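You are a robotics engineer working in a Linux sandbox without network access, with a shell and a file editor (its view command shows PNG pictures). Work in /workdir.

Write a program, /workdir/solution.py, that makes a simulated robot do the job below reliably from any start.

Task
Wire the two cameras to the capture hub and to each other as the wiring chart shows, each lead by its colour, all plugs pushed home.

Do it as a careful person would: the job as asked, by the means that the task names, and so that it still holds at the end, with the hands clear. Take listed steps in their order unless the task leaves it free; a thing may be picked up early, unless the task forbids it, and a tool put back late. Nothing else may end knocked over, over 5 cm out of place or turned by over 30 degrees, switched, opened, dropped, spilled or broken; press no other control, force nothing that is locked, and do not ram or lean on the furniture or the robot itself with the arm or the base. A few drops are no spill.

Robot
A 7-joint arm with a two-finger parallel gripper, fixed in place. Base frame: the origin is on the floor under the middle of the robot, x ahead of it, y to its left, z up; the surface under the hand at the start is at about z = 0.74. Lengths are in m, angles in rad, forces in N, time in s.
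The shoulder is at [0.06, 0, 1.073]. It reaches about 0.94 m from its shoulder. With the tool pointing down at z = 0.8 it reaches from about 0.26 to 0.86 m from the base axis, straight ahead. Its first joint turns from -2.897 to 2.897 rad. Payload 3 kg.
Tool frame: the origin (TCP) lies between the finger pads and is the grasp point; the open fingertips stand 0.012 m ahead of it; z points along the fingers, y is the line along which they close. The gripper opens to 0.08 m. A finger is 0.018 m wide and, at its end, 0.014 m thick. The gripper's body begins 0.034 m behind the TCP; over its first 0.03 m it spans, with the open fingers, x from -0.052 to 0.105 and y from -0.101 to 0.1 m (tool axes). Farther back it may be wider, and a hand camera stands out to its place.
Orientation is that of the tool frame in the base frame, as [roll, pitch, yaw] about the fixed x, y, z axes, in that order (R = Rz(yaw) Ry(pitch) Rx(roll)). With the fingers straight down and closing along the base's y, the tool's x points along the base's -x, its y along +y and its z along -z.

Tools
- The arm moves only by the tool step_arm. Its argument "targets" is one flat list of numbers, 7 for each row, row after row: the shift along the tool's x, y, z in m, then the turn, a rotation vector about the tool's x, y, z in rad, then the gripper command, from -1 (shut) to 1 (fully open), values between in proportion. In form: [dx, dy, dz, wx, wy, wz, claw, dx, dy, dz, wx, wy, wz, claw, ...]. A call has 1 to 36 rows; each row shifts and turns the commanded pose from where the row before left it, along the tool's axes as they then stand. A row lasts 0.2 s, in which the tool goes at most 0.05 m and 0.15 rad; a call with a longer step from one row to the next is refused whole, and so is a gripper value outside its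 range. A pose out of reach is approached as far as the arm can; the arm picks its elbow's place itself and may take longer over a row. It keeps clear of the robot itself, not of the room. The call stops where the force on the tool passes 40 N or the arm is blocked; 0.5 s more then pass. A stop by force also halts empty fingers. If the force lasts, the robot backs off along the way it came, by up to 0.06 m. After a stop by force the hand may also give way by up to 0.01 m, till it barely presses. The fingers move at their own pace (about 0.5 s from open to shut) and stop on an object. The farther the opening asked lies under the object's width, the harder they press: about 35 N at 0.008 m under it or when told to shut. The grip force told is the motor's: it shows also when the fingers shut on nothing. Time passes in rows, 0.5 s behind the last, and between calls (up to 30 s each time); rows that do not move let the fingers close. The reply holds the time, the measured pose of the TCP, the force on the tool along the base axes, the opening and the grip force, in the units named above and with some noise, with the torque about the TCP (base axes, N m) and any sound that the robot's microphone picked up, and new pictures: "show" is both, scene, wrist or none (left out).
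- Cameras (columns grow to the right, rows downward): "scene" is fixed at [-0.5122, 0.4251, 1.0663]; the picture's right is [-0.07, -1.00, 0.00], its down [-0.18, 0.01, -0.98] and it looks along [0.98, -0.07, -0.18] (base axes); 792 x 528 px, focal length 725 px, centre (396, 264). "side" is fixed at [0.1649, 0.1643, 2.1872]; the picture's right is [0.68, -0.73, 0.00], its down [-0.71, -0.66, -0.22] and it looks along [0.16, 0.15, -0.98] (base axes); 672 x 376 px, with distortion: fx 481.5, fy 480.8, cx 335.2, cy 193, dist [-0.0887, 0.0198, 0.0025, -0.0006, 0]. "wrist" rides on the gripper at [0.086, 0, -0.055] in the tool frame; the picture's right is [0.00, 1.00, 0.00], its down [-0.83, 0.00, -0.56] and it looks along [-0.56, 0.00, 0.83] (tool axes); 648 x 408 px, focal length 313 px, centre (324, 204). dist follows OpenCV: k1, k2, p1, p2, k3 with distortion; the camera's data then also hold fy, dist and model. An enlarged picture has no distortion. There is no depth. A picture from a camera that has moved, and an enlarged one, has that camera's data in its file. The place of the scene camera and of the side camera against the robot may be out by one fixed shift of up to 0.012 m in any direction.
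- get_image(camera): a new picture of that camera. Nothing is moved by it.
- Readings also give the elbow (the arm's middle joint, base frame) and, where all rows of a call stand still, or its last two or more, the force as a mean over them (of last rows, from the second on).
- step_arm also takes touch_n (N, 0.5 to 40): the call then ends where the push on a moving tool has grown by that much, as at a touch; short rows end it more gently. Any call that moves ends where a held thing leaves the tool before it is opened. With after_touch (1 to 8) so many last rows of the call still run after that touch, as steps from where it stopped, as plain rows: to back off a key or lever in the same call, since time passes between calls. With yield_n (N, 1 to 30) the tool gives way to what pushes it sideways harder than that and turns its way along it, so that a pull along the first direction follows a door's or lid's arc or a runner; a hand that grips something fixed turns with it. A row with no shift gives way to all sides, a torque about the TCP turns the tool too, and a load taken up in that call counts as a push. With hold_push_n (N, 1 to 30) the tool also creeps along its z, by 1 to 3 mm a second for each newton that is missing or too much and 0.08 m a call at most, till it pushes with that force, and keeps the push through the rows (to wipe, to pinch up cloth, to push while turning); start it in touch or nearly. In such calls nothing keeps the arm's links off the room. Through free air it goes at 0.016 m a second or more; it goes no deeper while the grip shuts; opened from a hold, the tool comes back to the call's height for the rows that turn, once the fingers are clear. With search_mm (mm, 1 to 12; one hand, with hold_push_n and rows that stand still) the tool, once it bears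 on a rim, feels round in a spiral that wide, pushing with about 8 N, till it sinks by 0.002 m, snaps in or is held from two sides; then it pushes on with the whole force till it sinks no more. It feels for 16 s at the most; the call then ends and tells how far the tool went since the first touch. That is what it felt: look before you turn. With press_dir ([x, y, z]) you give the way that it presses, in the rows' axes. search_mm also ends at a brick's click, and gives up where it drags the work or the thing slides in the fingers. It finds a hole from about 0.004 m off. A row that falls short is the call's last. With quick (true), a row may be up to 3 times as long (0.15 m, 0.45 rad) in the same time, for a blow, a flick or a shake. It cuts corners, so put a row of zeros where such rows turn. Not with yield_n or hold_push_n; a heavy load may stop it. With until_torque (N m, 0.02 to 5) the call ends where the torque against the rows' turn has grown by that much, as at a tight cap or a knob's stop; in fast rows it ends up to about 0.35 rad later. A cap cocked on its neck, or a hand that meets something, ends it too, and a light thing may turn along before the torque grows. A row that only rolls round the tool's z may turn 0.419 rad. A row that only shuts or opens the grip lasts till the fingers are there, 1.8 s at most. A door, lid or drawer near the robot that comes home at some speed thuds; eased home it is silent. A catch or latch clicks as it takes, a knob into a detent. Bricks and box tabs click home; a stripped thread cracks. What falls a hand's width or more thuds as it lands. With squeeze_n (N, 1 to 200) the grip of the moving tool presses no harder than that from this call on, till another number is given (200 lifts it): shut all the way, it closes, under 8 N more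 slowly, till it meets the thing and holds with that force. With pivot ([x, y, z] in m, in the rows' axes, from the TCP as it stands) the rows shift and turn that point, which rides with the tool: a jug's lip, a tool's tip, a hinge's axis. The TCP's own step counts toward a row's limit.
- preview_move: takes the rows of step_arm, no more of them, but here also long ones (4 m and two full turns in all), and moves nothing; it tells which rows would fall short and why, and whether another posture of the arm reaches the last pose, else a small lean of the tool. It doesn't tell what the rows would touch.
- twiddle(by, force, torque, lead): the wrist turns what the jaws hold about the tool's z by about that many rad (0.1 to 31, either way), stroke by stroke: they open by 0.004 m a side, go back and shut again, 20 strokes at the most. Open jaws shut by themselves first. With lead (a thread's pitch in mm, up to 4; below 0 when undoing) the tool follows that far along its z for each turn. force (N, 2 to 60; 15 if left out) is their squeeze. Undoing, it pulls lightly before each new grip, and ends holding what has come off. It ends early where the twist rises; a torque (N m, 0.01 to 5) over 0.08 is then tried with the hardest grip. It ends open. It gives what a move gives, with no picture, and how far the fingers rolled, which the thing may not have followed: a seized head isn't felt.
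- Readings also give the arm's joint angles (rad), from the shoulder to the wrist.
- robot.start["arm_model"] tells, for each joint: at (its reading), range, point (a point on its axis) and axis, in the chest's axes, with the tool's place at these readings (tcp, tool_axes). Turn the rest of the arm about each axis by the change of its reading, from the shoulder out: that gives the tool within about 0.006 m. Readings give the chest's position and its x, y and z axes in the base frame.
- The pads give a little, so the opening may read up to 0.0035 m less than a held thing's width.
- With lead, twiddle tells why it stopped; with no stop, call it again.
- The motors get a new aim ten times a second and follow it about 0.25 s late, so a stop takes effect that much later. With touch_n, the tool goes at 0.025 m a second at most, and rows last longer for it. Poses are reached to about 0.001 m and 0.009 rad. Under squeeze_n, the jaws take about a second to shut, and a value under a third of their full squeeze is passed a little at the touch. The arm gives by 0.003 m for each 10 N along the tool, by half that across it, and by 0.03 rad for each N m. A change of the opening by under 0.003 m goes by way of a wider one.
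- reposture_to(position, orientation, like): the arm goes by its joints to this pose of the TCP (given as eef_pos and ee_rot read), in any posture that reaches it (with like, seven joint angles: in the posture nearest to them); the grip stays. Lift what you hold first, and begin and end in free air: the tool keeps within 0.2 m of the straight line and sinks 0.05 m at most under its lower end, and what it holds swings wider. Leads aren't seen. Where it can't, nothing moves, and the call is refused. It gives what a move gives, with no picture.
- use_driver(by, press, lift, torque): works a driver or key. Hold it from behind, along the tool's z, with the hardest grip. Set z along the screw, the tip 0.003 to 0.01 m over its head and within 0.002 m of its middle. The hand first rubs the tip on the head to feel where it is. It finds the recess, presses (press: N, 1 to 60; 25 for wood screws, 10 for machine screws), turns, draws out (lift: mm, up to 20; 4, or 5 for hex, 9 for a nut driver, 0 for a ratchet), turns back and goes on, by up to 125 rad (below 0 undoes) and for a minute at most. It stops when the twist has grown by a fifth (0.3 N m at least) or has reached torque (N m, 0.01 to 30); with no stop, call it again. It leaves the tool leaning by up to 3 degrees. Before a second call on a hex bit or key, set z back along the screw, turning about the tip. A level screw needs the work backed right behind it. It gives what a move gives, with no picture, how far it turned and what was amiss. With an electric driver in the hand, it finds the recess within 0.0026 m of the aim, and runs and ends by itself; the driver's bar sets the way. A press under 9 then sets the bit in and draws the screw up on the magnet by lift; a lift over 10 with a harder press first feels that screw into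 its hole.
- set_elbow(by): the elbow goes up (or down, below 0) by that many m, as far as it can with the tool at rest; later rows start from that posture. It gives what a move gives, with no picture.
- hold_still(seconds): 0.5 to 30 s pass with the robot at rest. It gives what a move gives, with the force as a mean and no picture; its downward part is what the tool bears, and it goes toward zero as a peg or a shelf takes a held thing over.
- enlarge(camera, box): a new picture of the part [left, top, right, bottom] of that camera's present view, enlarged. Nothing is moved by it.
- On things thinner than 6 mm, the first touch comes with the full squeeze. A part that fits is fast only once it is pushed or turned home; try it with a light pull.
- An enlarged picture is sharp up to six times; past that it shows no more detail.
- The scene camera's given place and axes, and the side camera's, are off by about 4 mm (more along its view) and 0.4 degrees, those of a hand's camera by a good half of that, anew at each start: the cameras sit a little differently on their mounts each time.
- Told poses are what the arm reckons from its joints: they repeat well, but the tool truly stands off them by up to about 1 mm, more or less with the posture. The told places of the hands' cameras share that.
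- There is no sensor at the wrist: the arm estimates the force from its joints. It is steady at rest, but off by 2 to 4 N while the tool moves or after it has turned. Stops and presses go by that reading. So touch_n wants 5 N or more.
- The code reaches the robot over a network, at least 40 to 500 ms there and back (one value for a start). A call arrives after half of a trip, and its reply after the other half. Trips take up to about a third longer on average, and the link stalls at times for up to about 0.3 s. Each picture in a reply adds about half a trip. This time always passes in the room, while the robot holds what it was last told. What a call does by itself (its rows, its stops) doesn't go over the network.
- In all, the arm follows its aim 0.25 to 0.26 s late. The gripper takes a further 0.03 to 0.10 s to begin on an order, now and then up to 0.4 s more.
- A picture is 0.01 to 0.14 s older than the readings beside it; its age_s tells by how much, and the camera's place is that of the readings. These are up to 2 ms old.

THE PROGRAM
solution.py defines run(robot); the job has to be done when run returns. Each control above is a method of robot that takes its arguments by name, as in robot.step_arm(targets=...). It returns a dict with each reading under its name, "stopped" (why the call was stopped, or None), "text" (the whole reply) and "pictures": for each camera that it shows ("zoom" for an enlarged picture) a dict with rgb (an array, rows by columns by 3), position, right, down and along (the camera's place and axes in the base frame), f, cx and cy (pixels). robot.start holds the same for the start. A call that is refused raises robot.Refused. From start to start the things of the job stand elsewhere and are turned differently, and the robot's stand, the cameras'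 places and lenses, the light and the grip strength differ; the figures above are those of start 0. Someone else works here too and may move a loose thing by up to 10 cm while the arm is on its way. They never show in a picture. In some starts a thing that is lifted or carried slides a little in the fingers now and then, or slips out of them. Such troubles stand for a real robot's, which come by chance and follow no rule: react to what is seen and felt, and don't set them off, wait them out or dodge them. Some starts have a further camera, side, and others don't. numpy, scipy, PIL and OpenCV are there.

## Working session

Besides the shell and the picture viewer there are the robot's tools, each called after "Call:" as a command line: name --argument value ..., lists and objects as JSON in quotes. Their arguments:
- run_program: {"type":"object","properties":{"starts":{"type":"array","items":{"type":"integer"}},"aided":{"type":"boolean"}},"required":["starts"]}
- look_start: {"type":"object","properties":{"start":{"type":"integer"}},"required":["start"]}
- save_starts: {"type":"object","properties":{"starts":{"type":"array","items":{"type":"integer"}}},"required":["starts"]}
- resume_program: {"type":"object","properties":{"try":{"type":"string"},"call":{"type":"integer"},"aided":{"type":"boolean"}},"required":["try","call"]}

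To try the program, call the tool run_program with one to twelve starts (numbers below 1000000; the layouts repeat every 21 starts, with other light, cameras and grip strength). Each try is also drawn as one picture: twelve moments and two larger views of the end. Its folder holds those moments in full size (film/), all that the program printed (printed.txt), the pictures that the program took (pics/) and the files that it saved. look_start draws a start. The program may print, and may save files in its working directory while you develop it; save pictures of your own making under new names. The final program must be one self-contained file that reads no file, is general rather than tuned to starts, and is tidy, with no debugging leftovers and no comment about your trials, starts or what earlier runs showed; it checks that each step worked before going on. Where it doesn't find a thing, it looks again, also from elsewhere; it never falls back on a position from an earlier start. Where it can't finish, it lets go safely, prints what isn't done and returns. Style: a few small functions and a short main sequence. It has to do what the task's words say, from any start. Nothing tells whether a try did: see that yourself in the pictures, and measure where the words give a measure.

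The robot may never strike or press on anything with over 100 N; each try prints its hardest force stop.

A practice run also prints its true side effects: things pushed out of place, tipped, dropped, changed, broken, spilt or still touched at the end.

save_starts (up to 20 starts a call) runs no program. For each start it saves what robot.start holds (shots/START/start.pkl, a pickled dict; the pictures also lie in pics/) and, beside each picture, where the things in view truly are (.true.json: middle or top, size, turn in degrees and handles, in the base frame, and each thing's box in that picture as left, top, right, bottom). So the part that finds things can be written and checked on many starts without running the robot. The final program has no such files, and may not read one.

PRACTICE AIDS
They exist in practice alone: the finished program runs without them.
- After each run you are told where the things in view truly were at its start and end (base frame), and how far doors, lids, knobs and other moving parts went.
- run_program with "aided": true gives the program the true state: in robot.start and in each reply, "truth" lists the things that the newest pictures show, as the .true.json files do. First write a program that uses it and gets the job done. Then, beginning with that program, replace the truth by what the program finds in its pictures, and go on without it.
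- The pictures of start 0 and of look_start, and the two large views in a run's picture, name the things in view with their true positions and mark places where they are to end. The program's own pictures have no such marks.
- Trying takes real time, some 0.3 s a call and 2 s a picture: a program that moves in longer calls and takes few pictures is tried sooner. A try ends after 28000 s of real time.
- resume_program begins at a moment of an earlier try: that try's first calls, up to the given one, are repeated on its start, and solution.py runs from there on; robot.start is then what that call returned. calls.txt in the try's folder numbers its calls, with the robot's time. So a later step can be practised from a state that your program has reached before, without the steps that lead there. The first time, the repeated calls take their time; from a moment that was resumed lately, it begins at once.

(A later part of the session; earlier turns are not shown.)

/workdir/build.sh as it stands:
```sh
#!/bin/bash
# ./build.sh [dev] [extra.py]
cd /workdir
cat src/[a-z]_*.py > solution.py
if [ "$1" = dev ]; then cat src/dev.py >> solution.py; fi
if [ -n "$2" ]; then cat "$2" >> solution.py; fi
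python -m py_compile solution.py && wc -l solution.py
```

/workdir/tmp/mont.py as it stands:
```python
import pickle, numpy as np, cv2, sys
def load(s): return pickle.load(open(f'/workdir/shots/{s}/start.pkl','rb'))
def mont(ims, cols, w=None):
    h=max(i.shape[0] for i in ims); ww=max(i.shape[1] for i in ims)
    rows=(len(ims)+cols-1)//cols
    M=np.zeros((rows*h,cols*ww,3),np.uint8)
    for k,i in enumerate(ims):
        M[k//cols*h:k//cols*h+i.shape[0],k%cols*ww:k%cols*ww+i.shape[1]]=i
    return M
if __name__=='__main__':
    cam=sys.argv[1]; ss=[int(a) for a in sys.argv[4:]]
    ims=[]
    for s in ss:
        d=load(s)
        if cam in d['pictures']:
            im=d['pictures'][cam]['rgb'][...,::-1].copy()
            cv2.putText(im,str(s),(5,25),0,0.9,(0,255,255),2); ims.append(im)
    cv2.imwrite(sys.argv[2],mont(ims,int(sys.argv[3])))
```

```bash
cd /workdir && cat src/f_plan.py src/g_work.py src/dev.py
```

```text
# ---------------------------------------------------------------- choosing what to do

Grasp = namedtuple("Grasp", "cost hand opening spot")
Job = namedtuple("Job", "colour plug socket shift_only")


def under_loop(sockets, spot):
    """Whether a spot lies where a lead will hang between these sockets."""
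    return spot[0] > -0.175 and sockets[-1].y - 35 * MM < spot[1] < sockets[0].y + 35 * MM


def under_seated_loop(arm, wiring, spot):
    return any(under_loop(sockets, spot) for sockets in wiring.values() if arm.seated.issuperset(sockets))


def cable_needed(a, b):
    """About how much cable it takes to join the tails of two plugs."""
    chord = np.subtract(*(place(p, [-BODY_LENGTH / 2 - RELIEF_LENGTH, 0, 0]) for p in (b, a)))
    bends = np.abs(wrap(np.array([a[3] + np.pi, b[3]]) - np.arctan2(chord[1], chord[0])))
    return np.linalg.norm(chord) + 25 * MM * (bends - np.sin(bends)).sum()


def tilted_over(spot, tilt, tip_z):
    """The hand, tilted forward, with the middle of its fingertips over spot and their lowest edge at tip_z."""
    return compose(pose(spot[0], spot[1], tip_z + FINGER_WIDTH / 2 * np.sin(tilt), spot[3], -tilt), pose(z=FINGERTIP))


def body_grasps(arm, plug, socket):
    """The ways to take a plug by its body that also serve to push it into the socket."""
    opening, unrolled = socket.kind.width + 10 * MM, pose(*plug[:5])
    grasps = []
    for tilt, back in product(np.arange(0, 25, 6) * DEG, (3 * MM, 7 * MM)):
        spot = compose(unrolled, pose(3 * MM * np.sin(tilt) - back))
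        hand = tilted_over(spot, tilt, max(spot[2] - 5 * MM, 1.3 * MM))
        pushing = compose(home(socket), compose(invert(unrolled), hand))
        stretch = max(arm.stretch(hand), arm.stretch(pushing), 0)
        if stretch < 1 and -30 * DEG < pushing[4] < 12 * DEG and arm.fits(hand, opening):
            grasps.append(Grasp(tilt / (12 * DEG) + 2 * stretch + back / (8 * MM), hand, opening, spot))
    return grasps


def cable_grasps(arm, wiring, path):
    """The ways to pinch a cable: best near its plug, square to it, and not inside a hanging loop."""
    grasps = []
    for (k, spot), yaw, tilt in product(list(enumerate(path))[2::2], np.arange(-105, 106, 15) * DEG, (0, 12 * DEG, 24 * DEG)):
        twist = abs(wrap(yaw - spot[3], np.pi))
        hand, opening = tilted_over(pose(*spot[:3], yaw), tilt, 1.3 * MM), 15 * MM + 22 * MM * np.tan(twist)
        if spot[2] < 12 * MM and twist < 58 * DEG and arm.fits(hand, opening):
            cost = k / 8 + (twist / (35 * DEG)) ** 2 + tilt / (24 * DEG) + 3 * under_seated_loop(arm, wiring, spot)
            grasps.append(Grasp(cost, hand, opening, spot))
    return grasps


def freest(grasps, views, colour):
    """The best of the grasps whose fingers have room, or None."""
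    rated = [(crowding(views, colour, g.hand, g.opening), g) for g in sorted(grasps, key=lambda g: g.cost)[:80]]
    return min((pair for pair in rated if pair[0] < 3), key=lambda pair: 2 * pair[0] + pair[1].cost, default=[None])[-1]


def clutter(maps, colour, plug):
    """How much of the leads lies where a plug at this pose would be taken; 1 for one cable across."""
    cells = (place(plug, block([-0.028, -0.028, 0], [0.028, 0.028, 0], BENCH_STEP)) - BENCH_GRID[0, 0]) / BENCH_STEP
    return sum(ndimage.map_coordinates(image, cells.T[:2], order=0).sum() * (0.4 if c == colour else 1)
               for c, image in maps.items()) / 56


def resting_place(arm, wiring, maps, job, plug, grasp):
    """Where the hand, holding the cable, should lay the plug: clear of all loops and easy to take."""
    anchors = [home(socket) for socket in wiring[job.colour] if socket in arm.seated]
    places = []
    for x, y, yaw in product(np.arange(-0.21, -0.1, 0.02), np.arange(-0.38, 0.37, 0.02), np.arange(-80, 81, 20) * DEG):
        target = pose(x, y, BODY_HEIGHT / 2, yaw)
        if (distance(target, plug) > 30 * MM and not under_loop(SOCKETS, target)
                and all(cable_needed(anchor, target) < job.socket.kind.cable - 50 * MM for anchor in anchors)):
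            effort = distance(target, plug) / 0.06 + (abs(yaw - plug[3]) + abs(yaw) / 2) / (90 * DEG)
            places.append((effort + 2.5 * clutter(maps, job.colour, target), target))
    flip = np.pi * round((grasp.hand[3] - grasp.spot[3]) / np.pi)
    held_at = compose(invert(level(plug)), level(grasp.spot))
    for _, target in sorted(places, key=lambda entry: entry[0]):
        spot = compose(target, held_at)
        spot[3] = grasp.hand[3] + wrap(spot[3] + flip - grasp.hand[3])
        hand = tilted_over(spot, -grasp.hand[4], 3 * MM)
        if arm.fits(hand, 30 * MM) and body_grasps(arm, target, job.socket):
            return hand
    raise Trouble(f"there is no place to lay the {job.colour} plug")


def jobs_for(colour, sockets, plugs):
    """The lead's loose plugs, each with its socket; the one that pulls the cable straightest goes first."""
    if len(plugs) < 2:
        return [Job(colour, p, min(sockets, key=lambda s: distance(home(s), p)), False) for p in plugs]
    jobs = [Job(colour, plug, socket, False) for plug, socket in zip(plugs, sockets)]
    return jobs[::-1] if distance(home(sockets[1]), plugs[0]) > distance(home(sockets[0]), plugs[1]) else jobs


def next_job(arm, wiring, maps, tally):
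    """Goes on with a lead that is begun, else with the one that has the fewest plugs in its way; the widest comes last.

    Before a lead is begun, other plugs are shifted from under its loop, and its own second plug away from the devices.
    """
    empty = {colour: [s for s in sockets if s not in arm.seated] for colour, sockets in wiring.items()}
    jobs = {c: jobs_for(c, sockets, find_plugs(maps, c, sockets[0].kind, len(sockets))) for c, sockets in empty.items() if sockets}
    if not any(jobs.values()):
        raise Trouble("no loose plug is to be seen")

    def in_the_way(colour):
        others = [job for c in jobs if c != colour for job in jobs[c] if under_loop(wiring[colour], job.plug)]
        own = [job for job in jobs[colour][1:] if job.plug[0] > -60 * MM]
        return [job for job in others + own if len(empty[colour]) == 2 and tally["shifts", job.colour] + tally["setbacks", job.colour] < 5]

    def drawback(colour):
        left, right = wiring[colour]
        unseen = len(empty[colour]) - len(jobs[colour])
        return (len(in_the_way(colour)) + 8 * (left.y - right.y > 0.25) + 2 * tally["setbacks", colour] + 3 * unseen
                - 12 * (len(empty[colour]) == 1))

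    colour = min((c for c in jobs if jobs[c]), key=drawback)
    return next((job._replace(shift_only=True) for job in in_the_way(colour)), jobs[colour][0])


# ---------------------------------------------------------------- handling the leads

def check_hold(arm, width, what):
    if not width - 3 * MM < arm.opening < width + 1.5 * MM:
        raise Trouble(f"the fingers do not hold the {what}")


def close_on(arm, hand, opening, what):
    arm.aim_jaws(opening)
    arm.travel(hand + pose(z=28 * MM))
    if arm.feel(hand) > 5 * MM:
        raise Trouble(f"something keeps the fingers off the {what}")
    arm.jaws(0)


def let_go(arm):
    """Opens the fingers just enough to free what they hold, and lifts them away."""
    if arm.claw == -1:
        arm.jaws(max(arm.opening + 5 * MM, 14 * MM))
    arm.move(raised(arm.hand, max(arm.hand[2], TRAVEL_Z)))


def shift_plug(arm, wiring, maps, views, job, plug):
    """Draws a plug out by its cable and lays it where the hand has room."""
    grasp = freest(cable_grasps(arm, wiring, trace_cable(views, job.colour, plug)), views, job.colour)
    if grasp is None:
        raise Trouble(f"the {job.colour} cable cannot be reached")
    target = resting_place(arm, wiring, maps, job, plug, grasp)
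    close_on(arm, grasp.hand, grasp.opening, f"{job.colour} cable")
    check_hold(arm, 4 * MM, f"{job.colour} cable")
    # Low, the plug slides out from under what covers it; but low fingers would catch in a hanging loop.
    lifted = arm.hand + pose(z=6 * MM)
    drawn = lifted + pose(*axes(grasp.spot) @ [-50 * MM, 0, 0])
    for path in ([lifted, drawn, drawn + pose(z=10 * MM), raised(target, 30 * MM)],
                 [raised(lifted, 30 * MM), raised(target, 30 * MM)],
                 [raised(lifted, 85 * MM), raised(target, 85 * MM), raised(target, 30 * MM)]):
        way = np.vstack([np.linspace(a, b, 6) for a, b in zip(path, path[1:])])
        if all(arm.fits(hand, 4 * MM) and not under_seated_loop(arm, wiring, hand) for hand in way):
            break
    arm.move(*path, pace=0.5)
    arm.feel(target)
    let_go(arm)


def measure_grip(arm, job, grip):
    """Holds the plug over the bare bench in front of its socket; tells its pose in the hand."""
    starts = [pose(x * MM, 0, z * MM, 0, pitch) for pitch, x, z in product((0, 0.25, -0.25), (0, -6, 6), (0, -4))]
    for x, y in ((-0.14, 0), (-0.16, 0.02)):
        arm.move(pose(x, job.socket.y + y, CARRY_Z - grip[2]))
        check_hold(arm, job.socket.kind.width, f"{job.colour} plug")
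        view = arm.look(BETWEEN_FINGERS)
        plug, quality = best_fit(plug_shape(job.socket.kind), [view], job.colour, compose(view.hand, grip),
                                 pose(6 * MM, 0.7 * MM, 4 * MM, 2 * DEG, 12 * DEG, 1 * DEG), 3 * MM, starts, 0.75)
        if quality > 0.4:
            return compose(invert(view.hand), plug) * [1, 1, 1, 1, 1, 0]
    raise Trouble(f"the {job.colour} plug is not to be made out in the hand")


def press(arm, search_mm):
    """Feels the held plug into the socket before it and presses till it sinks no more."""
    arm.step(np.zeros((2, 6)), hold_push_n=25, search_mm=search_mm, press_dir=(TOOL_AXES @ axes(arm.hand)[0]).tolist())


def push_home(arm, socket, grip):
    """Sets the held plug before its socket and presses it in; tells whether it snapped home."""
    goal = compose(home(socket), invert(grip))
    if arm.stretch(goal) > 1.2 or not -32 * DEG < goal[4] < 14 * DEG:
        raise Trouble("the plug sits askew in the fingers")
    before = goal - pose(socket.kind.tip + 10 * MM)
    above = before + pose(-10 * MM, 0, CARRY_Z - SOCKET_Z)
    arm.move(above, before)
    snaps = arm.heard.count("snap")
    arm.feel(goal - pose(socket.kind.tip + 1.5 * MM))
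    press(arm, 5)
    if arm.heard.count("snap") > snaps and arm.hand[0] > goal[0] - 3 * MM:
        return True
    arm.move(before, above, pace=0.4)
    return False


def plug_in(arm, job, plug, grasp):
    close_on(arm, grasp.hand, grasp.opening, f"{job.colour} plug")
    check_hold(arm, job.socket.kind.width, f"{job.colour} plug")
    grip = compose(invert(arm.hand), pose(*plug[:5])) * [1, 0, 1, 0, 1, 0]
    lifted = raised(arm.hand, CARRY_Z - grip[2])
    arm.move(lifted, lifted - pose(max(lifted[0] + 60 * MM, 0)), pace=0.7)
    for _ in range(3):
        grip = measure_grip(arm, job, grip)
        if push_home(arm, job.socket, grip):
            arm.seated.add(job.socket)
            return let_go(arm)
    raise Trouble(f"the {job.colour} plug does not go into {job.socket.device}")


def press_again(arm, socket, plug):
    """Takes a plug that sits loose in its socket by the strain relief, straightens it and presses it home."""
    for tilt in np.arange(0, 25, 6) * DEG:
        behind = pose(-BODY_LENGTH / 2 - 2.5 * MM - FINGER_WIDTH / 2 * np.cos(tilt))
        straight = tilted_over(compose(home(socket), behind) + pose(plug[0] - home(socket)[0]), tilt, SOCKET_Z - 6 * MM)
        if arm.stretch(straight + pose(10 * MM)) < 0.5:
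            break
    neck = compose(plug, behind)
    close_on(arm, straight + pose(0, neck[1] - socket.y, neck[2] - SOCKET_Z), 17 * MM, "loose plug")
    arm.feel(straight)
    press(arm, 2)
    let_go(arm)


def back_off(arm):
    """Lays down whatever the hand still holds, clear of the loops, and lifts the hand away."""
    try:
        if arm.claw == -1 and arm.opening > 9 * MM and arm.hand[2] > 30 * MM:
            spot = pose(min(arm.hand[0], -0.185), *arm.hand[1:4])
            arm.move(spot, raised(spot, 40 * MM), pace=0.5)
            arm.feel(raised(spot, FINGERTIP + 3 * MM))
        let_go(arm)
    except Trouble as trouble:
        print(f"While backing off, {trouble}.")
        arm.jaws(arm.opening + 8 * MM)


def loose_seats(arm, wiring, tolerance):
    """Looks at the seated plugs; strikes off those that are gone, and tells the poses of those that sit loose."""
    views, loose = socket_views(arm, 45 * MM), {}
    starts = [pose(x * MM, 0, 0, yaw) for x, yaw in product((0, -4, -8), (0, 0.15, -0.15))]
    arm.heard = ""
    for colour, sockets in wiring.items():
        for socket in arm.seated.intersection(sockets):
            shape = [part - [BODY_LENGTH / 2, 0, 0] for part in plug_shape(socket.kind)]
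            view = min(views, key=lambda v: abs(v.eye[1] - socket.y))
            front, quality = best_fit(shape, [view], colour, pose(0, socket.y, SOCKET_Z),
                                      pose(8 * MM, 1 * MM, 0.15 * MM, 8 * DEG, 3 * DEG, 2 * DEG), 3 * MM, starts, 0.75)
            if quality < 0.4:
                arm.seated.remove(socket)
            elif 9 * MM * abs(front[3]) - front[0] > tolerance:
                loose[socket] = compose(front, pose(-BODY_LENGTH / 2))
    return loose


def secure_seats(arm, wiring):
    """Presses home again whatever has worked loose; tells the sockets whose plugs stay loose."""
    for tolerance in (0.8 * MM, 1.3 * MM, 1.3 * MM):
        loose = loose_seats(arm, wiring, tolerance)
        if not loose:
            return []
        for socket, plug in loose.items():
            press_again(arm, socket, plug)
    return list(loose_seats(arm, wiring, 1.8 * MM))


def do_job(arm, wiring, maps, job, tally):
    """Plugs in the job's plug if it can be taken where it lies, else shifts it."""
    kind = job.socket.kind
    views = close_views(arm, job.plug)
    plug = measure_plug(views, job.colour, kind, job.plug)
    awkward = (job.shift_only or tally["setbacks", job.colour] > 1 + 2 * tally["shifts", job.colour]
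               or kind is DATA and abs(plug[5]) > 30 * DEG or is_covered(views, job.colour, kind, plug))
    grasp = None if awkward else freest(body_grasps(arm, plug, job.socket), views, job.colour)
    if grasp:
        plug_in(arm, job, plug, grasp)
    else:
        tally["shifts", job.colour] += 1
        shift_plug(arm, wiring, maps, views, job, plug)


def connect_leads(arm, wiring):
    """Works on one plug after the other, looking over the bench anew before each."""
    tally = Counter()
    while tally["jobs"] < 70 and tally["setbacks"] < 20:
        colour, tally["jobs"] = None, tally["jobs"] + 1
        try:
            if len(arm.seated) == len(SOCKETS) or "pop" in arm.heard:
                still_loose = secure_seats(arm, wiring)
                if len(arm.seated) == len(SOCKETS):
                    return arm.seated.difference_update(still_loose)
            maps = survey(arm, back=tally["setbacks", None] % 3 * 0.03)
            job = next_job(arm, wiring, maps, tally)
            colour = job.colour
            do_job(arm, wiring, maps, job, tally)
        except Trouble as trouble:
            print(f"Trying again: {trouble}.")
            tally.update(["setbacks", ("setbacks", colour)])
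            back_off(arm)


def run(robot):
    arm = Arm(robot)
    try:
        find_rig(arm)
        calibrate_camera(arm)
        locate_sockets(arm)
        connect_leads(arm, read_chart(arm))
    except (Trouble, robot.Refused) as trouble:
        print(f"Giving up: {trouble}.")
    back_off(arm)
    missing = [f"a {s.kind.name} socket of {s.device}" for s in SOCKETS if s not in arm.seated]
    print("Not wired: " + ", ".join(missing) + "." if missing else "All ten plugs are home.")


# ================================================================ DEV HOOKS (not part of the final program)
import pickle as _pk, time as _time, builtins as _bi, traceback as _tb
_log=open('log.txt','w'); _meta=open('views.pkl','wb'); _S={'n':0,'arm':None,'truth':{}, 'stat':Counter()}
def _f(p): return 'None' if p is None else '['+' '.join('%.1f'%v for v in np.r_[p[:3]/MM,p[3:]/DEG])+']'
def _L(*a):
    arm=_S['arm']; _bi.print('%6.1f c%d v%d'%(arm.reply['t'] if arm else 0,_S.get('calls',0),_S['n']),*a,file=_log,flush=True)
def print(*a): _L('PRINT',*a); _S['p']=_S.get('p',0)+1; (_S['p']<6 or not a[0].startswith('Try')) and _bi.print(*[str(x)[:90] for x in a])
def _truth(reply):
    T=reply.get('truth')
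    if T is None: return
    T=T['things'] if isinstance(T,dict) else T
    _S['truth']=[t for t in T if 'plug' in t['name']]
def _true(colour,kind,near):
    arm=_S['arm']; out=[]
    for t in _S['truth'] or []:
        if t['name'].startswith(colour):
            p=pose(*local(arm.frame,t['centre']),wrap(np.radians(t.get('yaw',0)+90)-arm.frame[3]))
            if abs(wrap(p[3]-near[3]))>np.pi/2: p[3]=wrap(p[3]+np.pi)
            p=compose(p,pose(-(kind.tip-10*MM)/2)); out.append((distance(p,near),p,t.get('tilt')))
    if not out: return ''
    _,p,tilt=min(out,key=lambda o:o[0]); return 'ERR %s tilt %s'%(_f((near-p)[:4]),tilt)
_vi=View.__init__
def _vinit(self,picture,arm):
    _vi(self,picture,arm); self.n=_S['n']; _S['n']+=1
    _pk.dump(dict(pic={k:v for k,v in picture.items() if k!='rgb'},hand=arm.hand,opening=arm.opening,seated=[SOCKETS.index(s) for s in arm.seated],frame=arm.frame,mount_error=arm.mount_error,white=arm.white,truth=_S['truth']),_meta); _meta.flush()
View.__init__=_vinit
class _Robot:
    def __init__(s,r): s.r=r; s.start=r.start; s.Refused=r.Refused
    def __getattr__(s,k):
        def call(**kw):
            _S['calls']=_S.get('calls',0)+1
            rep=getattr(s.r,k)(**kw); _truth(rep)
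            ex=[l for l in rep['text'].split('\n') if l.startswith(('heard','stopped','the tool went')) ]
            if k=='step_arm' and (ex or rep['stopped']):
                arm=_S['arm']; arm.reply=rep
                _L('   step',_f(arm.hand),'w %.1f'%(rep['width']*1e3),'F',np.round(np.array(rep['wrist_force'])@axes(arm.frame),1),[e[:110] for e in ex] or rep['stopped'])
            return rep
        return call
def _hook(name,fmt):
    f=globals()[name]
    def g(*a,**k):
        t=_time.process_time()
        try: r=f(*a,**k)
        except Trouble as e:
            _L(name,'TROUBLE',e); raise
        s=fmt(r,*a,**k)
        if s is not None: _L(name,s,'(%.1fs)'%(_time.process_time()-t))
        return r
    globals()[name]=g
_ai=Arm.__init__
def _ainit(self,robot): _ai(self,robot); _S['arm']=self
Arm.__init__=_ainit
_hook('match_rig',lambda r,*a:'%s %.2f'%(_f(r[0]),r[1]))
_hook('best_fit',lambda r,parts,views,colour,guess,slack,*a:(_S.update(q=r[1]),'seat %s y%.0f %s q %.2f'%(colour,guess[1]/MM,_f(r[0]-guess),r[1]) if abs(slack[2]-0.15*MM)<1e-9 else None)[1])
_hook('calibrate_camera',lambda r,arm:'%s q %.2f white %s'%(np.round(arm.mount_error/MM,1),_S['q'],np.round(arm.white,2)))
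_hook('locate_sockets',lambda r,arm:'%s q %.2f'%(_f(arm.frame),_S['q']))
_hook('chart_marks',lambda r,v:' '.join(r))
_hook('find_plugs',lambda r,maps,c,kind,n:'%s %d: '%(c,n)+' '.join(_f(p[[0,1,2,3]]) for p in r))
_hook('next_job',lambda r,*a:'>>> %s %s -> %d %s'%(r.colour,_f(r.plug),SOCKETS.index(r.socket),'SHIFT' if r.shift_only else ''))
_hook('measure_plug',lambda r,v,c,kind,rough:'%s q %.2f %s'%(_f(r),_S['q'],_true(c,kind,r)))
_hook('is_covered',lambda r,*a:'COVERED' if r else None)
_hook('trace_cable',lambda r,*a:'%d %s'%(len(r),_f(r[-1]) if r else ''))
_hook('freest',lambda r,gs,views,c:'of %d: %s'%(len(gs),'none '+' '.join('%.1f'%crowding(views,c,g.hand,g.opening) for g in gs[:10]) if r is None else '%s open %.0f cost %.1f crowd %.1f'%(_f(r.hand),r.opening/MM,r.cost,crowding(views,c,r.hand,r.opening))))
_hook('resting_place',lambda r,*a:(_S['stat'].update(['shift']),_f(r))[1])
_hook('close_on',lambda r,arm,hand,*a:'off %s w %.1f'%(_f(arm.hand-hand),arm.opening/MM))
_hook('press_again',lambda r,arm,s,p:(_S['stat'].update(['again']),str(SOCKETS.index(s)))[1])
_hook('measure_grip',lambda r,arm,job,grip:'%s was %s q %.2f %s'%(_f(r),_f(grip),_S['q'],_true(job.colour,job.socket.kind,compose(arm.hand,r))))
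_hook('push_home',lambda r,arm,s,grip:(_S['stat'].update(['push_'+str(r)]),'%s off %s'%(r,_f(arm.hand-compose(home(s),invert(grip)))))[1])
_hook('loose_seats',lambda r,arm,w,t:'%s loose %s'%(sorted(SOCKETS.index(s) for s in arm.seated),sorted(SOCKETS.index(s) for s in r)))
_run=run
def run(robot):
    try: _run(_Robot(robot))
    except Exception:
        _L(_tb.format_exc()); _bi.print(_tb.format_exc()[-900:])
    _bi.print(dict(_S['stat']))
```

```bash
cd /workdir && ./build.sh dev && cat tmp/lg.sh tmp/seat.py tmp/v.py tmp/off.py
```

```text
996 solution.py
#!/bin/bash
# lg.sh RUN [regex]
d=$(ls -d /workdir/runs/*$1 | tail -1)
sed 's/the tool went since the first touch/went/; s/stopped in row 2: it sank and bears again[^]]*/SANK/; s/ ([0-9.]*s)$//; s/\.0\b//g; s/(the readings are from.*//; s/ 6 \([-0-9]*\) 0 0\]/ \1]/' $d/log.txt | grep -E "${2:-.}" | cut -c1-200
exec(open('/workdir/tmp/off.py').read())
COL='red blue yellow red blue green black black green yellow'.split()
for name in sys.argv[1:]:
    R=Run(name); last={}; print('==',name); fr=R.meta[-1]['frame']
    for k,m in enumerate(R.meta):
        for t in m['truth'] or []:
            c=local(fr,t['centre'])
            for i,s in enumerate(SOCKETS):
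                d=c-[-15*MM+(s.kind.tip-10*MM)/2,s.y,50*MM]
                if t['name'].startswith(COL[i]) and np.abs(d).max()<12*MM:
                    v=np.r_[d/MM,wrap(np.radians(t['yaw']+90)-fr[3],np.pi)/DEG,t['tilt']-90]
                    if i not in last or np.abs(v-last[i]).max()>0.9:
                        print('  v%d'%k,i,COL[i],np.round(v,1),'' if i in last else 'NEW'); last[i]=v
# v.py RUN cols scale idx...   (idx with suffix l = labels); pictures turned upright
exec(open('/workdir/tmp/off.py').read())
R=Run(sys.argv[1]); ims=[]
for a in sys.argv[4:]:
    if ':' in a: r,a=a.split(':'); R=Run(r)
    k=int(a.rstrip('lm'))
    if a.endswith('m'): im=cv2.resize(mapim(R.maps(k)),None,fx=1.27,fy=1.27)
    else:
        v=R.view(k); im=(labels(v) if a.endswith('l') else bgr(v))[::-1,::-1].copy()
    cv2.putText(im,a,(5,22),0,0.7,(255,255,0),2); ims.append(im)
save(ims,int(sys.argv[2]),scale=float(sys.argv[3]))
import sys,glob,pickle,json,os; sys.path.insert(0,'/workdir/tmp')
from mont import mont
src=''.join(open(f).read() for f in sorted(glob.glob('/workdir/src/[a-z]_*.py')))
exec(compile(src,'sol','exec'))
np.set_printoptions(suppress=True,precision=2,linewidth=200)
def fmt(p): return '['+' '.join('%.1f'%v for v in np.r_[p[:3]/MM,p[3:]/DEG])+']'
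def bgr(v): return np.clip(v.rgb[...,::-1],0,255).astype(np.uint8).copy()
def dots(v,pts,im=None,col=(0,255,255),r=6):
    im=bgr(v) if im is None else im
    for u in v.project(pts)[0]: cv2.circle(im,tuple(np.round(u*8).astype(int)),r,col,-1,cv2.LINE_AA,3)
    return im
def overlay(v,parts,at,im=None,col=(0,255,255)):
    return dots(v,place(at,silhouette(v,parts,at)[0]),im,col)
CC=dict(zip(COLOURS,[(0,0,255),(0,255,0),(255,80,0),(0,255,255),(255,0,255)]))
def labels(v):
    im=np.repeat(v.grey[...,None]*0.5,3,2)
    for c,col in CC.items():
        t=v.tint(c); a=np.nan_to_num(t)[...,None]; im=im*(1-a)+a*np.array(col)
        if c=='black': im[np.isnan(t)]=im[np.isnan(t)]*0.7+[40,30,0]
    return np.clip(im,0,255).astype(np.uint8)
def mapim(maps):
    im=np.zeros(BENCH_GRID.shape[:2]+(3,))+40
    for c,col in CC.items():
        a=maps[c][...,None]; im=im*(1-a)+a*np.array(col)
    return np.clip(im,0,255).astype(np.uint8)[::-1,::-1].copy()
class FakeArm(Arm):
    hand=None; opening=None
    def __init__(s,m):
        s.hand,s.opening,s.frame,s.mount_error,s.white=m['hand'],m['opening'],m['frame'],m['mount_error'],m['white']
        s.seated={SOCKETS[i] for i in m['seated']}; s.queue=[]
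    def aim_jaws(s,o): pass
    def look_from(s,*a): return s.queue.pop(0)
class Run:
    def __init__(s,name):
        g=sorted(glob.glob('/workdir/runs/*'+name)); s.dir=g[-1]; s.meta=[]
        with open(s.dir+'/views.pkl','rb') as f:
            while True:
                try: s.meta.append(pickle.load(f))
                except EOFError: break
        s.files=sorted([f for f in glob.glob(s.dir+'/pics/*.png') if not os.path.basename(f).startswith('000_')],key=lambda f:int(os.path.basename(f).split('_')[0]))
        s.files=s.files[len(s.files)-len(s.meta):]
    def arm(s,k): return FakeArm(s.meta[k])
    def view(s,k):
        m=s.meta[k]; return View(dict(m['pic'],rgb=cv2.imread(s.files[k])[...,::-1]),s.arm(k))
    def maps(s,k):
        a=s.arm(k); a.queue=[s.view(k+i) for i in range(3)]; return survey(a)
def save(ims,cols,name='a',scale=1):
    M=mont(ims,cols)
    if scale!=1: M=cv2.resize(M,None,fx=scale,fy=scale,interpolation=cv2.INTER_AREA)
    cv2.imwrite(f'/workdir/tmp/{name}.png',M)
```

Call:
run_program --starts '[0,3,5,8]' --aided true

```text
start 0: the program ran to its end; ended at 1174 s after 662 calls; force stops 1, the hardest at 40 N; side effects: none; picture: runs/010_start0/film.png
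truly, at the start (base frame, m): red lead middle [0.238, 0.6, 0.743]; red plug middle [0.223, 0.702, 0.746], turned -18.0 degrees; red plug middle [0.311, 0.674, 0.746], turned -18.0 degrees; blue lead middle [0.212, 0.508, 0.744]; blue plug middle [0.238, 0.613, 0.746], turned -44.0 degrees; blue plug middle [0.319, 0.538, 0.746], turned -46.0 degrees; yellow lead middle [0.309, 0.4, 0.743]; yellow plug middle [0.306, 0.579, 0.746], turned -50.0 degrees; yellow plug middle [0.486, 0.37, 0.746], turned -49.0 degrees; green lead middle [0.456, 0.157, 0.743]; green plug middle [0.512, 0.251, 0.746], turned -61.0 degrees; green plug middle [0.565, 0.155, 0.746], turned -61.0 degrees; black lead middle [0.74, 0.068, 0.743]; black plug middle [0.707, 0.166, 0.746], turned -8.0 degrees; black plug middle [0.798, 0.153, 0.746], turned -8.0 degrees
truly, at the end (base frame, m): red lead middle [0.309, 0.475, 0.771]; red plug middle [0.316, 0.589, 0.79], turned -45.0 degrees; red plug middle [0.42, 0.485, 0.79], turned -45.0 degrees; blue lead middle [0.333, 0.449, 0.767]; blue plug middle [0.338, 0.566, 0.79], turned -47.0 degrees; blue plug middle [0.451, 0.454, 0.79], turned -45.0 degrees; yellow lead middle [0.428, 0.345, 0.767]; yellow plug middle [0.364, 0.544, 0.79], turned -45.0 degrees; yellow plug middle [0.619, 0.289, 0.79], turned -45.0 degrees; green lead middle [0.475, 0.307, 0.766]; green plug middle [0.482, 0.422, 0.79], turned -45.0 degrees; green plug middle [0.593, 0.311, 0.79], turned -47.0 degrees; black lead middle [0.477, 0.3, 0.783]; black plug middle [0.57, 0.334, 0.79], turned 135.0 degrees; black plug middle [0.513, 0.392, 0.79], turned -45.0 degrees; wiring chart middle [0.598, 0.685, 0.873], turned -43.0 degrees
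Trying again: the fingers do not hold the yellow plug.
Trying again: the fingers do not hold the yellow plug.
Trying again: the fingers do not hold the yellow plug.
Trying again: the fingers do not hold the yellow plug.
Trying again: the fingers do not hold the yellow plug.
All ten plugs are home.
{'shift': 9, 'push_True': 10, 'push_False': 3}

start 3: the program ran to its end; ended at 842 s after 588 calls; force stops 0; side effects: none; picture: runs/010_start3/film.png
truly, at the start (base frame, m): red lead middle [0.148, 0.631, 0.742]; red plug middle [0.12, 0.73, 0.746], turned -10.0 degrees; red plug middle [0.21, 0.714, 0.746], turned -10.0 degrees; blue lead middle [0.287, 0.67, 0.743]; blue plug middle [0.307, 0.778, 0.746], turned -40.0 degrees; blue plug middle [0.391, 0.707, 0.746], turned -40.0 degrees; yellow lead middle [0.39, 0.457, 0.743]; yellow plug middle [0.389, 0.637, 0.746], turned -50.0 degrees; yellow plug middle [0.567, 0.426, 0.746], turned -50.0 degrees; green lead middle [0.635, 0.348, 0.743]; green plug middle [0.656, 0.455, 0.746], turned -41.0 degrees; green plug middle [0.739, 0.383, 0.746], turned -41.0 degrees; black lead middle [0.715, 0.127, 0.743]; black plug middle [0.682, 0.224, 0.746], turned -8.0 degrees; black plug middle [0.773, 0.212, 0.746], turned -8.0 degrees
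truly, at the end (base frame, m): red lead middle [0.378, 0.618, 0.773]; red plug middle [0.386, 0.731, 0.79], turned -47.0 degrees; red plug middle [0.49, 0.626, 0.79], turned -45.0 degrees; blue lead middle [0.403, 0.588, 0.772]; blue plug middle [0.409, 0.707, 0.79], turned -45.0 degrees; blue plug middle [0.521, 0.595, 0.79], turned -45.0 degrees; yellow lead middle [0.494, 0.491, 0.772]; yellow plug middle [0.435, 0.685, 0.79], turned -45.0 degrees; yellow plug middle [0.689, 0.431, 0.79], turned -45.0 degrees; green lead middle [0.546, 0.447, 0.769]; green plug middle [0.553, 0.564, 0.79], turned -44.0 degrees; green plug middle [0.664, 0.453, 0.79], turned -46.0 degrees; black lead middle [0.46, 0.428, 0.768]; black plug middle [0.584, 0.533, 0.79], turned -45.0 degrees; black plug middle [0.395, 0.342, 0.67], turned -164.0 degrees; lens module middle [0.896, 0.097, 0.754], turned -45.0 degrees
Trying again: the yellow plug does not go into camera B.
Trying again: the black plug is not where it was seen.
Trying again: the black plug is not where it was seen.
Trying again: the black plug is not where it was seen.
Trying again: the black plug is not where it was seen.
Not wired: a power socket of camera B.
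{'shift': 5, 'push_True': 9, 'push_False': 3}

start 5: the program ran to its end; ended at 1157 s after 688 calls; force stops 0; side effects: none; picture: runs/010_start5/film.png
truly, at the start (base frame, m): red lead middle [0.111, 0.62, 0.743]; red plug middle [0.127, 0.722, 0.746], turned -35.0 degrees; red plug middle [0.202, 0.669, 0.746], turned -35.0 degrees; blue lead middle [0.212, 0.68, 0.743]; blue plug middle [0.232, 0.788, 0.746], turned -41.0 degrees; blue plug middle [0.315, 0.716, 0.746], turned -40.0 degrees; yellow lead middle [0.316, 0.445, 0.743]; yellow plug middle [0.315, 0.624, 0.746], turned -50.0 degrees; yellow plug middle [0.493, 0.414, 0.746], turned -50.0 degrees; green lead middle [0.522, 0.231, 0.743]; green plug middle [0.508, 0.339, 0.746], turned -23.0 degrees; green plug middle [0.61, 0.297, 0.746], turned -22.0 degrees; black lead middle [0.655, 0.256, 0.743]; black plug middle [0.724, 0.335, 0.746], turned -71.0 degrees; black plug middle [0.754, 0.248, 0.746], turned -71.0 degrees
truly, at the end (base frame, m): red lead middle [0.307, 0.618, 0.774]; red plug middle [0.316, 0.73, 0.79], turned -45.0 degrees; red plug middle [0.42, 0.626, 0.79], turned -45.0 degrees; blue lead middle [0.332, 0.592, 0.77]; blue plug middle [0.451, 0.595, 0.79], turned -45.0 degrees; blue plug middle [0.339, 0.706, 0.79], turned 136.0 degrees; yellow lead middle [0.423, 0.488, 0.775]; yellow plug middle [0.364, 0.685, 0.79], turned -45.0 degrees; yellow plug middle [0.618, 0.431, 0.79], turned -38.0 degrees; green lead middle [0.476, 0.446, 0.77]; green plug middle [0.482, 0.564, 0.79], turned -45.0 degrees; green plug middle [0.594, 0.452, 0.79], turned -44.0 degrees; black lead middle [0.479, 0.44, 0.774]; black plug middle [0.513, 0.533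, 0.79], turned -45.0 degrees; black plug middle [0.57, 0.476, 0.79], turned -45.0 degrees; wiring chart middle [0.66, 0.742, 0.873], turned -47.0 degrees
Trying again: no loose plug is to be seen.
All ten plugs are home.
{'shift': 20, 'push_True': 12}

start 8: the program ran to its end; ended at 679 s after 420 calls; force stops 1, the hardest at 40 N; side effects: none; picture: runs/010_start8/film.png
truly, at the start (base frame, m): red lead middle [0.305, 0.695, 0.743]; red plug middle [0.326, 0.784, 0.746], turned -30.0 degrees; red plug middle [0.406, 0.738, 0.746], turned -30.0 degrees; blue lead middle [0.245, 0.531, 0.743]; blue plug middle [0.277, 0.636, 0.746], turned -47.0 degrees; blue plug middle [0.352, 0.556, 0.746], turned -47.0 degrees; yellow lead middle [0.391, 0.355, 0.743]; yellow plug middle [0.381, 0.535, 0.746], turned -47.0 degrees; yellow plug middle [0.57, 0.333, 0.746], turned -48.0 degrees; green lead middle [0.572, 0.284, 0.743]; green plug middle [0.555, 0.392, 0.746], turned -21.0 degrees; green plug middle [0.658, 0.352, 0.746], turned -21.0 degrees; black lead middle [0.735, 0.151, 0.743]; black plug middle [0.796, 0.234, 0.746], turned -63.0 degrees; black plug middle [0.838, 0.153, 0.746], turned -63.0 degrees
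truly, at the end (base frame, m): red lead middle [0.371, 0.555, 0.774]; red plug middle [0.387, 0.66, 0.79], turned -45.0 degrees; red plug middle [0.491, 0.556, 0.79], turned -45.0 degrees; blue lead middle [0.402, 0.518, 0.771]; blue plug middle [0.409, 0.636, 0.79], turned -46.0 degrees; blue plug middle [0.521, 0.524, 0.79], turned -46.0 degrees; yellow lead middle [0.496, 0.421, 0.774]; yellow plug middle [0.435, 0.614, 0.79], turned -45.0 degrees; yellow plug middle [0.689, 0.36, 0.79], turned -45.0 degrees; green lead middle [0.544, 0.377, 0.77]; green plug middle [0.553, 0.493, 0.79], turned -45.0 degrees; green plug middle [0.663, 0.382, 0.79], turned -48.0 degrees; black lead middle [0.556, 0.366, 0.772]; black plug middle [0.584, 0.462, 0.79], turned -44.0 degrees; black plug middle [0.641, 0.405, 0.79], turned -45.0 degrees; wiring chart middle [0.759, 0.642, 0.873], turned -48.0 degrees
Trying again: the yellow plug does not go into camera B.
All ten plugs are home.
{'shift': 7, 'push_True': 10, 'push_False': 3}
```

```bash
cd /workdir && tmp/lg.sh 010_start0 'calib|locate|>>>|PRINT|COVER|none|pop|False|limit|force|again|loose_seats|resting|grip|close_on'
```

```text
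   5.8 c4 v2 calibrate_camera [ 2.4 -0.5  2.1] q 0.68 white [1.02 1.02 0.97]
  14.7 c10 v5 locate_sockets [477.8 449 740 45 -0 0] q 0.94
  26.5 c18 v9 next_job >>> yellow [-52 -62 0] -> 9 SHIFT
  36.4 c24 v12 resting_place [-230 -100 15 -0 -0 0]
  44.2 c27 v12 close_on off [0.2 0.4 0.5 0 0 -0.1] w 2.3
  61.1 c37 v15 next_job >>> green [-116 -164 -12] -> 5 
  78.4 c46 v18 close_on off [-0.1 -0.2 0.6 0.1 0.2 -0] w 17.2
  82.5 c49 v19 measure_grip [3.7 0.5 -8 -0.3 0.8 -0] was [3 0 -7.8 -0 1.2 0] q 0.96 ERR [1 0.1 -0.2 -0.1] tilt 90
 102.8 c60 v22 next_job >>> green [-154 -222 -60] -> 8 
 121.4 c69 v25 close_on off [0.6 -0.2 0.2 0 0.2 0.1] w 17.2
 126.3 c72 v26 measure_grip [3.5 -0 -7 -0.3 0.2 -0] was [2.5 -0 -7.5 -0 0.2 -0] q 0.93 ERR [1.4 -0 0.4 -0.2] tilt 90
 146 c83 v29 next_job >>> black [14 -440 36] -> 7 SHIFT
 157.4 c89 v32 resting_place [-139.3 -387.1 15 44.3 -0 0]
 166.4 c92 v32 close_on off [-0.9 -0.3 0.2 -0.2 -0.3 -0.1] w 2.5
 183.9 c102 v35 next_job >>> black [-114 -364 48] -> 6 
 202.6 c111 v38 close_on off [-0.5 0.4 0.2 0.1 -0 -0.2] w 12.2
 207 c114 v39 measure_grip [4.2 -0.2 -7.4 0.6 -5.9 -0] was [3 -0 -7 -0 -3.3 0] q 0.94 ERR [0.8 -0.5 0.5 -0.3] tilt 96
 227.1 c125 v42 next_job >>> black [-134 -202 -48] -> 7 
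 245.2 c134 v45 close_on off [-0.2 0.1 -0.3 -0.2 -0.1 -0.2] w 12.2
 249.8 c137 v46 measure_grip [4.7 0.3 -7.1 -0.2 -2.6 -0] was [3.2 0 -6.6 0 -2 0] q 0.93 ERR [1.2 0.1 -0.2 -0.2] tilt 92
 270.2 c148 v49 next_job >>> yellow [-32 208 12] -> 2 SHIFT
 278.8 c154 v52 resting_place [-166.4 319.5 15 20 -0 0]
 286.7 c157 v52 close_on off [1.1 0.1 2.9 0 -0.3 -0.4] w 3
 303.7 c167 v55 next_job >>> blue [-50 292 -12] -> 1 SHIFT
 314.1 c173 v58 resting_place [-187.7 273.2 15 -14.3 -0 0]
 321.8 c176 v58 close_on off [0.5 -0.4 3 -0.1 0.1 0.1] w 2.3
 326.3 c178 v58    step [-188.5 273.8 24.8 -14.3 -0.2 0.1] w 2.3 F [ 0.1  0.1 -0.3] ['stopped in row 3: the force on the tool passed its limit at 40 N 
 337.8 c186 v61 next_job >>> blue [-86 180 0] -> 4 
 354.5 c195 v64 close_on off [0.2 -0.3 0.2 -0.1 0 0.1] w 17.2
 358.5 c198 v65 measure_grip [3.1 0.5 -7.3 -0.5 -1.8 -0] was [2.8 0 -7.2 0 1.4 -0] q 0.93 ERR [1.2 -0.2 0.7 -1] tilt 93
 378.2 c209 v68 next_job >>> blue [-204 238 72] -> 1 
 396.9 c218 v71 close_on off [-0.4 0.6 -0.2 0.2 0 0] w 17.2
 401.8 c221 v72 measure_grip [3.4 0.2 -6.8 -0.1 0.2 -0] was [2.6 -0 -6.9 -0 1.8 -0] q 0.94 ERR [1.1 -0.2 0.3 -0.9] tilt 91
 421.6 c232 v75 next_job >>> yellow [-112 132 -60] -> 2 SHIFT
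 431.2 c238 v78 resting_place [-261.3 202.5 15 -24.9 -0 0]
 439.5 c241 v78 close_on off [0.2 0.3 -0 -0.1 -0.1 0] w 2.9
 455.8 c251 v81 next_job >>> yellow [-172 162 -36] -> 2 SHIFT
 465.4 c257 v84 resting_place [-248.6 170.7 15 -20.7 -0 0]
 473.7 c260 v84 close_on off [0.4 0.3 0.3 -0.1 0.2 0] w 2.3
 489.7 c270 v87 next_job >>> red [12 368 0] -> 0 SHIFT
 500.4 c276 v90 resting_place [-190 360 15 0 -0 0]
 508 c279 v90 close_on off [0 -0.5 0.9 -0.2 0.1 0.2] w 2.3
 525.1 c289 v93 next_job >>> red [-114 296 24] -> 3 
 542.7 c298 v96 close_on off [0.2 -0.3 0.6 0 -0.1 -0.1] w 12.2
 547 c301 v97 measure_grip [3.3 0.6 -7.3 -0.8 0.7 -0] was [2.9 0 -7.9 -0 1.1 0] q 0.94 ERR [0.4 -0.1 0.3 -0.8] tilt 90
 567.2 c312 v100 next_job >>> red [-184 216 48] -> 0 
 584.8 c321 v103 close_on off [0.5 -0.1 0.5 0.1 0.1 -0.2] w 12.1
 589.4 c324 v104 measure_grip [3.5 0.1 -7.4 0 5.5 -0] was [2.8 0 -7.8 -0 7.7 0] q 0.88 ERR [0.6 0.6 0.5 -0.1] tilt 84
 609.5 c335 v107 next_job >>> yellow [-186 -88 -24] -> 9 
 617.8 c341 v110 is_covered COVERED
 617.8 c341 v110 resting_place [-227.6 -26.6 15 -12.8 -0 0]
 626 c344 v110 close_on off [0.1 -0.4 -0.1 0 0.2 -0.1] w 2.3
 643 c354 v113 next_job >>> yellow [-188 -34 -12] -> 9 
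 658.3 c363 v116 close_on off [0.1 0.1 0.1 -0.1 0.1 0.2] w 15.9
 658.3 c363 v116 PRINT Trying again: the fingers do not hold the yellow plug.
 670.1 c371 v119 next_job >>> yellow [-188 -34 -12] -> 9 
 685.9 c380 v122 close_on off [-0 0.4 -0.2 0.1 -0.5 -0.2] w 16
 685.9 c380 v122 PRINT Trying again: the fingers do not hold the yellow plug.
 697.7 c388 v125 next_job >>> yellow [-188 -34 -12] -> 9 
 712.8 c397 v128 close_on off [0.1 0.1 0.1 -0 0.1 0.1] w 16.1
 712.8 c397 v128 PRINT Trying again: the fingers do not hold the yellow plug.
 724.5 c405 v131 next_job >>> yellow [-190 -32 -12] -> 9 
 739.7 c414 v134 close_on off [0.7 0.2 -0.3 -0.2 0.2 -0.3] w 16.1
 739.7 c414 v134 PRINT Trying again: the fingers do not hold the yellow plug.
 751.4 c422 v137 next_job >>> yellow [-188 -32 -12] -> 9 
 766.4 c431 v140 close_on off [0.1 0 0.4 0.3 0.1 0] w 16.1
 766.4 c431 v140 PRINT Trying again: the fingers do not hold the yellow plug.
 778.5 c439 v143 next_job >>> yellow [-188 -32 -12] -> 9 
 793.6 c448 v146 close_on off [0.4 -0.1 0.7 0 0 0.1] w 15.9
 793.6 c448 v146 PRINT Trying again: the fingers do not hold the yellow plug.
 806.3 c456 v149 next_job >>> yellow [-188 -32 -12] -> 9 
 822.5 c465 v152 close_on off [0.2 0.2 -0.1 -0 0.1 -0.2] w 16
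 822.5 c465 v152 PRINT Trying again: the fingers do not hold the yellow plug.
 834.8 c473 v155 next_job >>> yellow [-190 -30 -12] -> 9 
 850.7 c482 v158 close_on off [-0.4 0.1 -0.2 0 0 0] w 15.9
 850.7 c482 v158 PRINT Trying again: the fingers do not hold the yellow plug.
 863.5 c490 v161 next_job >>> yellow [-188 -32 -12] -> 9 
 879.7 c499 v164 close_on off [0.4 0.1 -0.3 -0.1 0.2 0.3] w 16.1
 879.7 c499 v164 PRINT Trying again: the fingers do not hold the yellow plug.
 892.5 c507 v167 next_job >>> yellow [-190 -30 -12] -> 9 
 907.5 c516 v170 close_on off [0.2 -0 -0.5 0.2 -0.3 -0.2] w 16
 907.5 c516 v170 PRINT Trying again: the fingers do not hold the yellow plug.
 919.4 c524 v173 next_job >>> yellow [-190 -30 -12] -> 9 
 934.5 c533 v176 close_on off [0.1 -0.3 -0.1 0.1 0.1 -0.1] w 15.9
 934.5 c533 v176 PRINT Trying again: the fingers do not hold the yellow plug.
 946.8 c541 v179 next_job >>> yellow [-190 -30 -12] -> 9 
 961.9 c550 v182 close_on off [-0.1 0.2 0.3 -0 -0.3 0.2] w 16.1
 961.9 c550 v182 PRINT Trying again: the fingers do not hold the yellow plug.
 974.1 c558 v185 next_job >>> yellow [-190 -30 -12] -> 9 
 982.5 c564 v188 resting_place [-229.9 18.5 15 5.7 -0 0]
 990.4 c567 v188 close_on off [-0.1 -0.9 0.1 0 0.2 -0.2] w 2.3
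1007.1 c577 v191 next_job >>> yellow [-190 24 0] -> 9 
1024.5 c586 v194 close_on off [-0.1 0.1 -0 0.1 0.1 0.1] w 11.3
1028.7 c589 v195 measure_grip [4.8 0.5 -7.7 -0.3 -3.4 -0] was [3.1 -0 -7 -0 0.6 -0] q 0.76 ERR [2.1 -0.8 -0.7 11.6] tilt 90
1046.8 c593 v195 push_home False off [-33.6 -0.4 19.9 0.2 0.2 0]
1048.2 c595 v196 measure_grip [5.7 0.4 -9.1 0.3 -5.6 -0] was [4.8 0.5 -7.7 -0.3 -3.4 -0] q 0.88 ERR [3.2 0.1 -1.5 7] tilt 90
1058.6 c599 v196 push_home False off [-34 -0.1 19.8 0.1 0.4 0.2]
1060.1 c601 v197 measure_grip [7.3 0.7 -9.8 0.2 -6.9 0] was [5.7 0.4 -9.1 0.3 -5.6 -0] q 0.91 ERR [4.6 -1.1 -2.7 32] tilt 91
1074.5 c605 v197 push_home False off [-34.1 -0.1 20.2 -0.2 0.4 -0.1]
1074.5 c605 v197 PRINT Trying again: the yellow plug does not go into camera B.
1091.5 c615 v200 next_job >>> yellow [-184 -220 -12] -> 9 
1107.5 c624 v203 close_on off [-0.1 -0.6 0.1 0 0.2 -0.1] w 12.2
1111.2 c627 v204 measure_grip [3.6 0.3 -6.4 0.1 0.1 -0] was [2.9 0 -7.1 -0 1.4 0] q 0.94 ERR [1 0.6 0.1 -0.7] tilt 90
1131.5 c638 v207 next_job >>> yellow [-228 132 48] -> 2 
1148.1 c647 v210 close_on off [-0.2 -0.5 -0.1 -0 0 -0.4] w 12.1
1152.5 c650 v211 measure_grip [3.9 0.3 -6.8 -0.1 -0 -0] was [3.5 0 -7.4 0 2 0] q 0.96 ERR [0.4 0.3 0 -1] tilt 91
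1171.4 c661 v214 loose_seats [0, 1, 2, 3, 4, 5, 6, 7, 8, 9] loose []
1173.6 c662 v214 PRINT All ten plugs are home.
```

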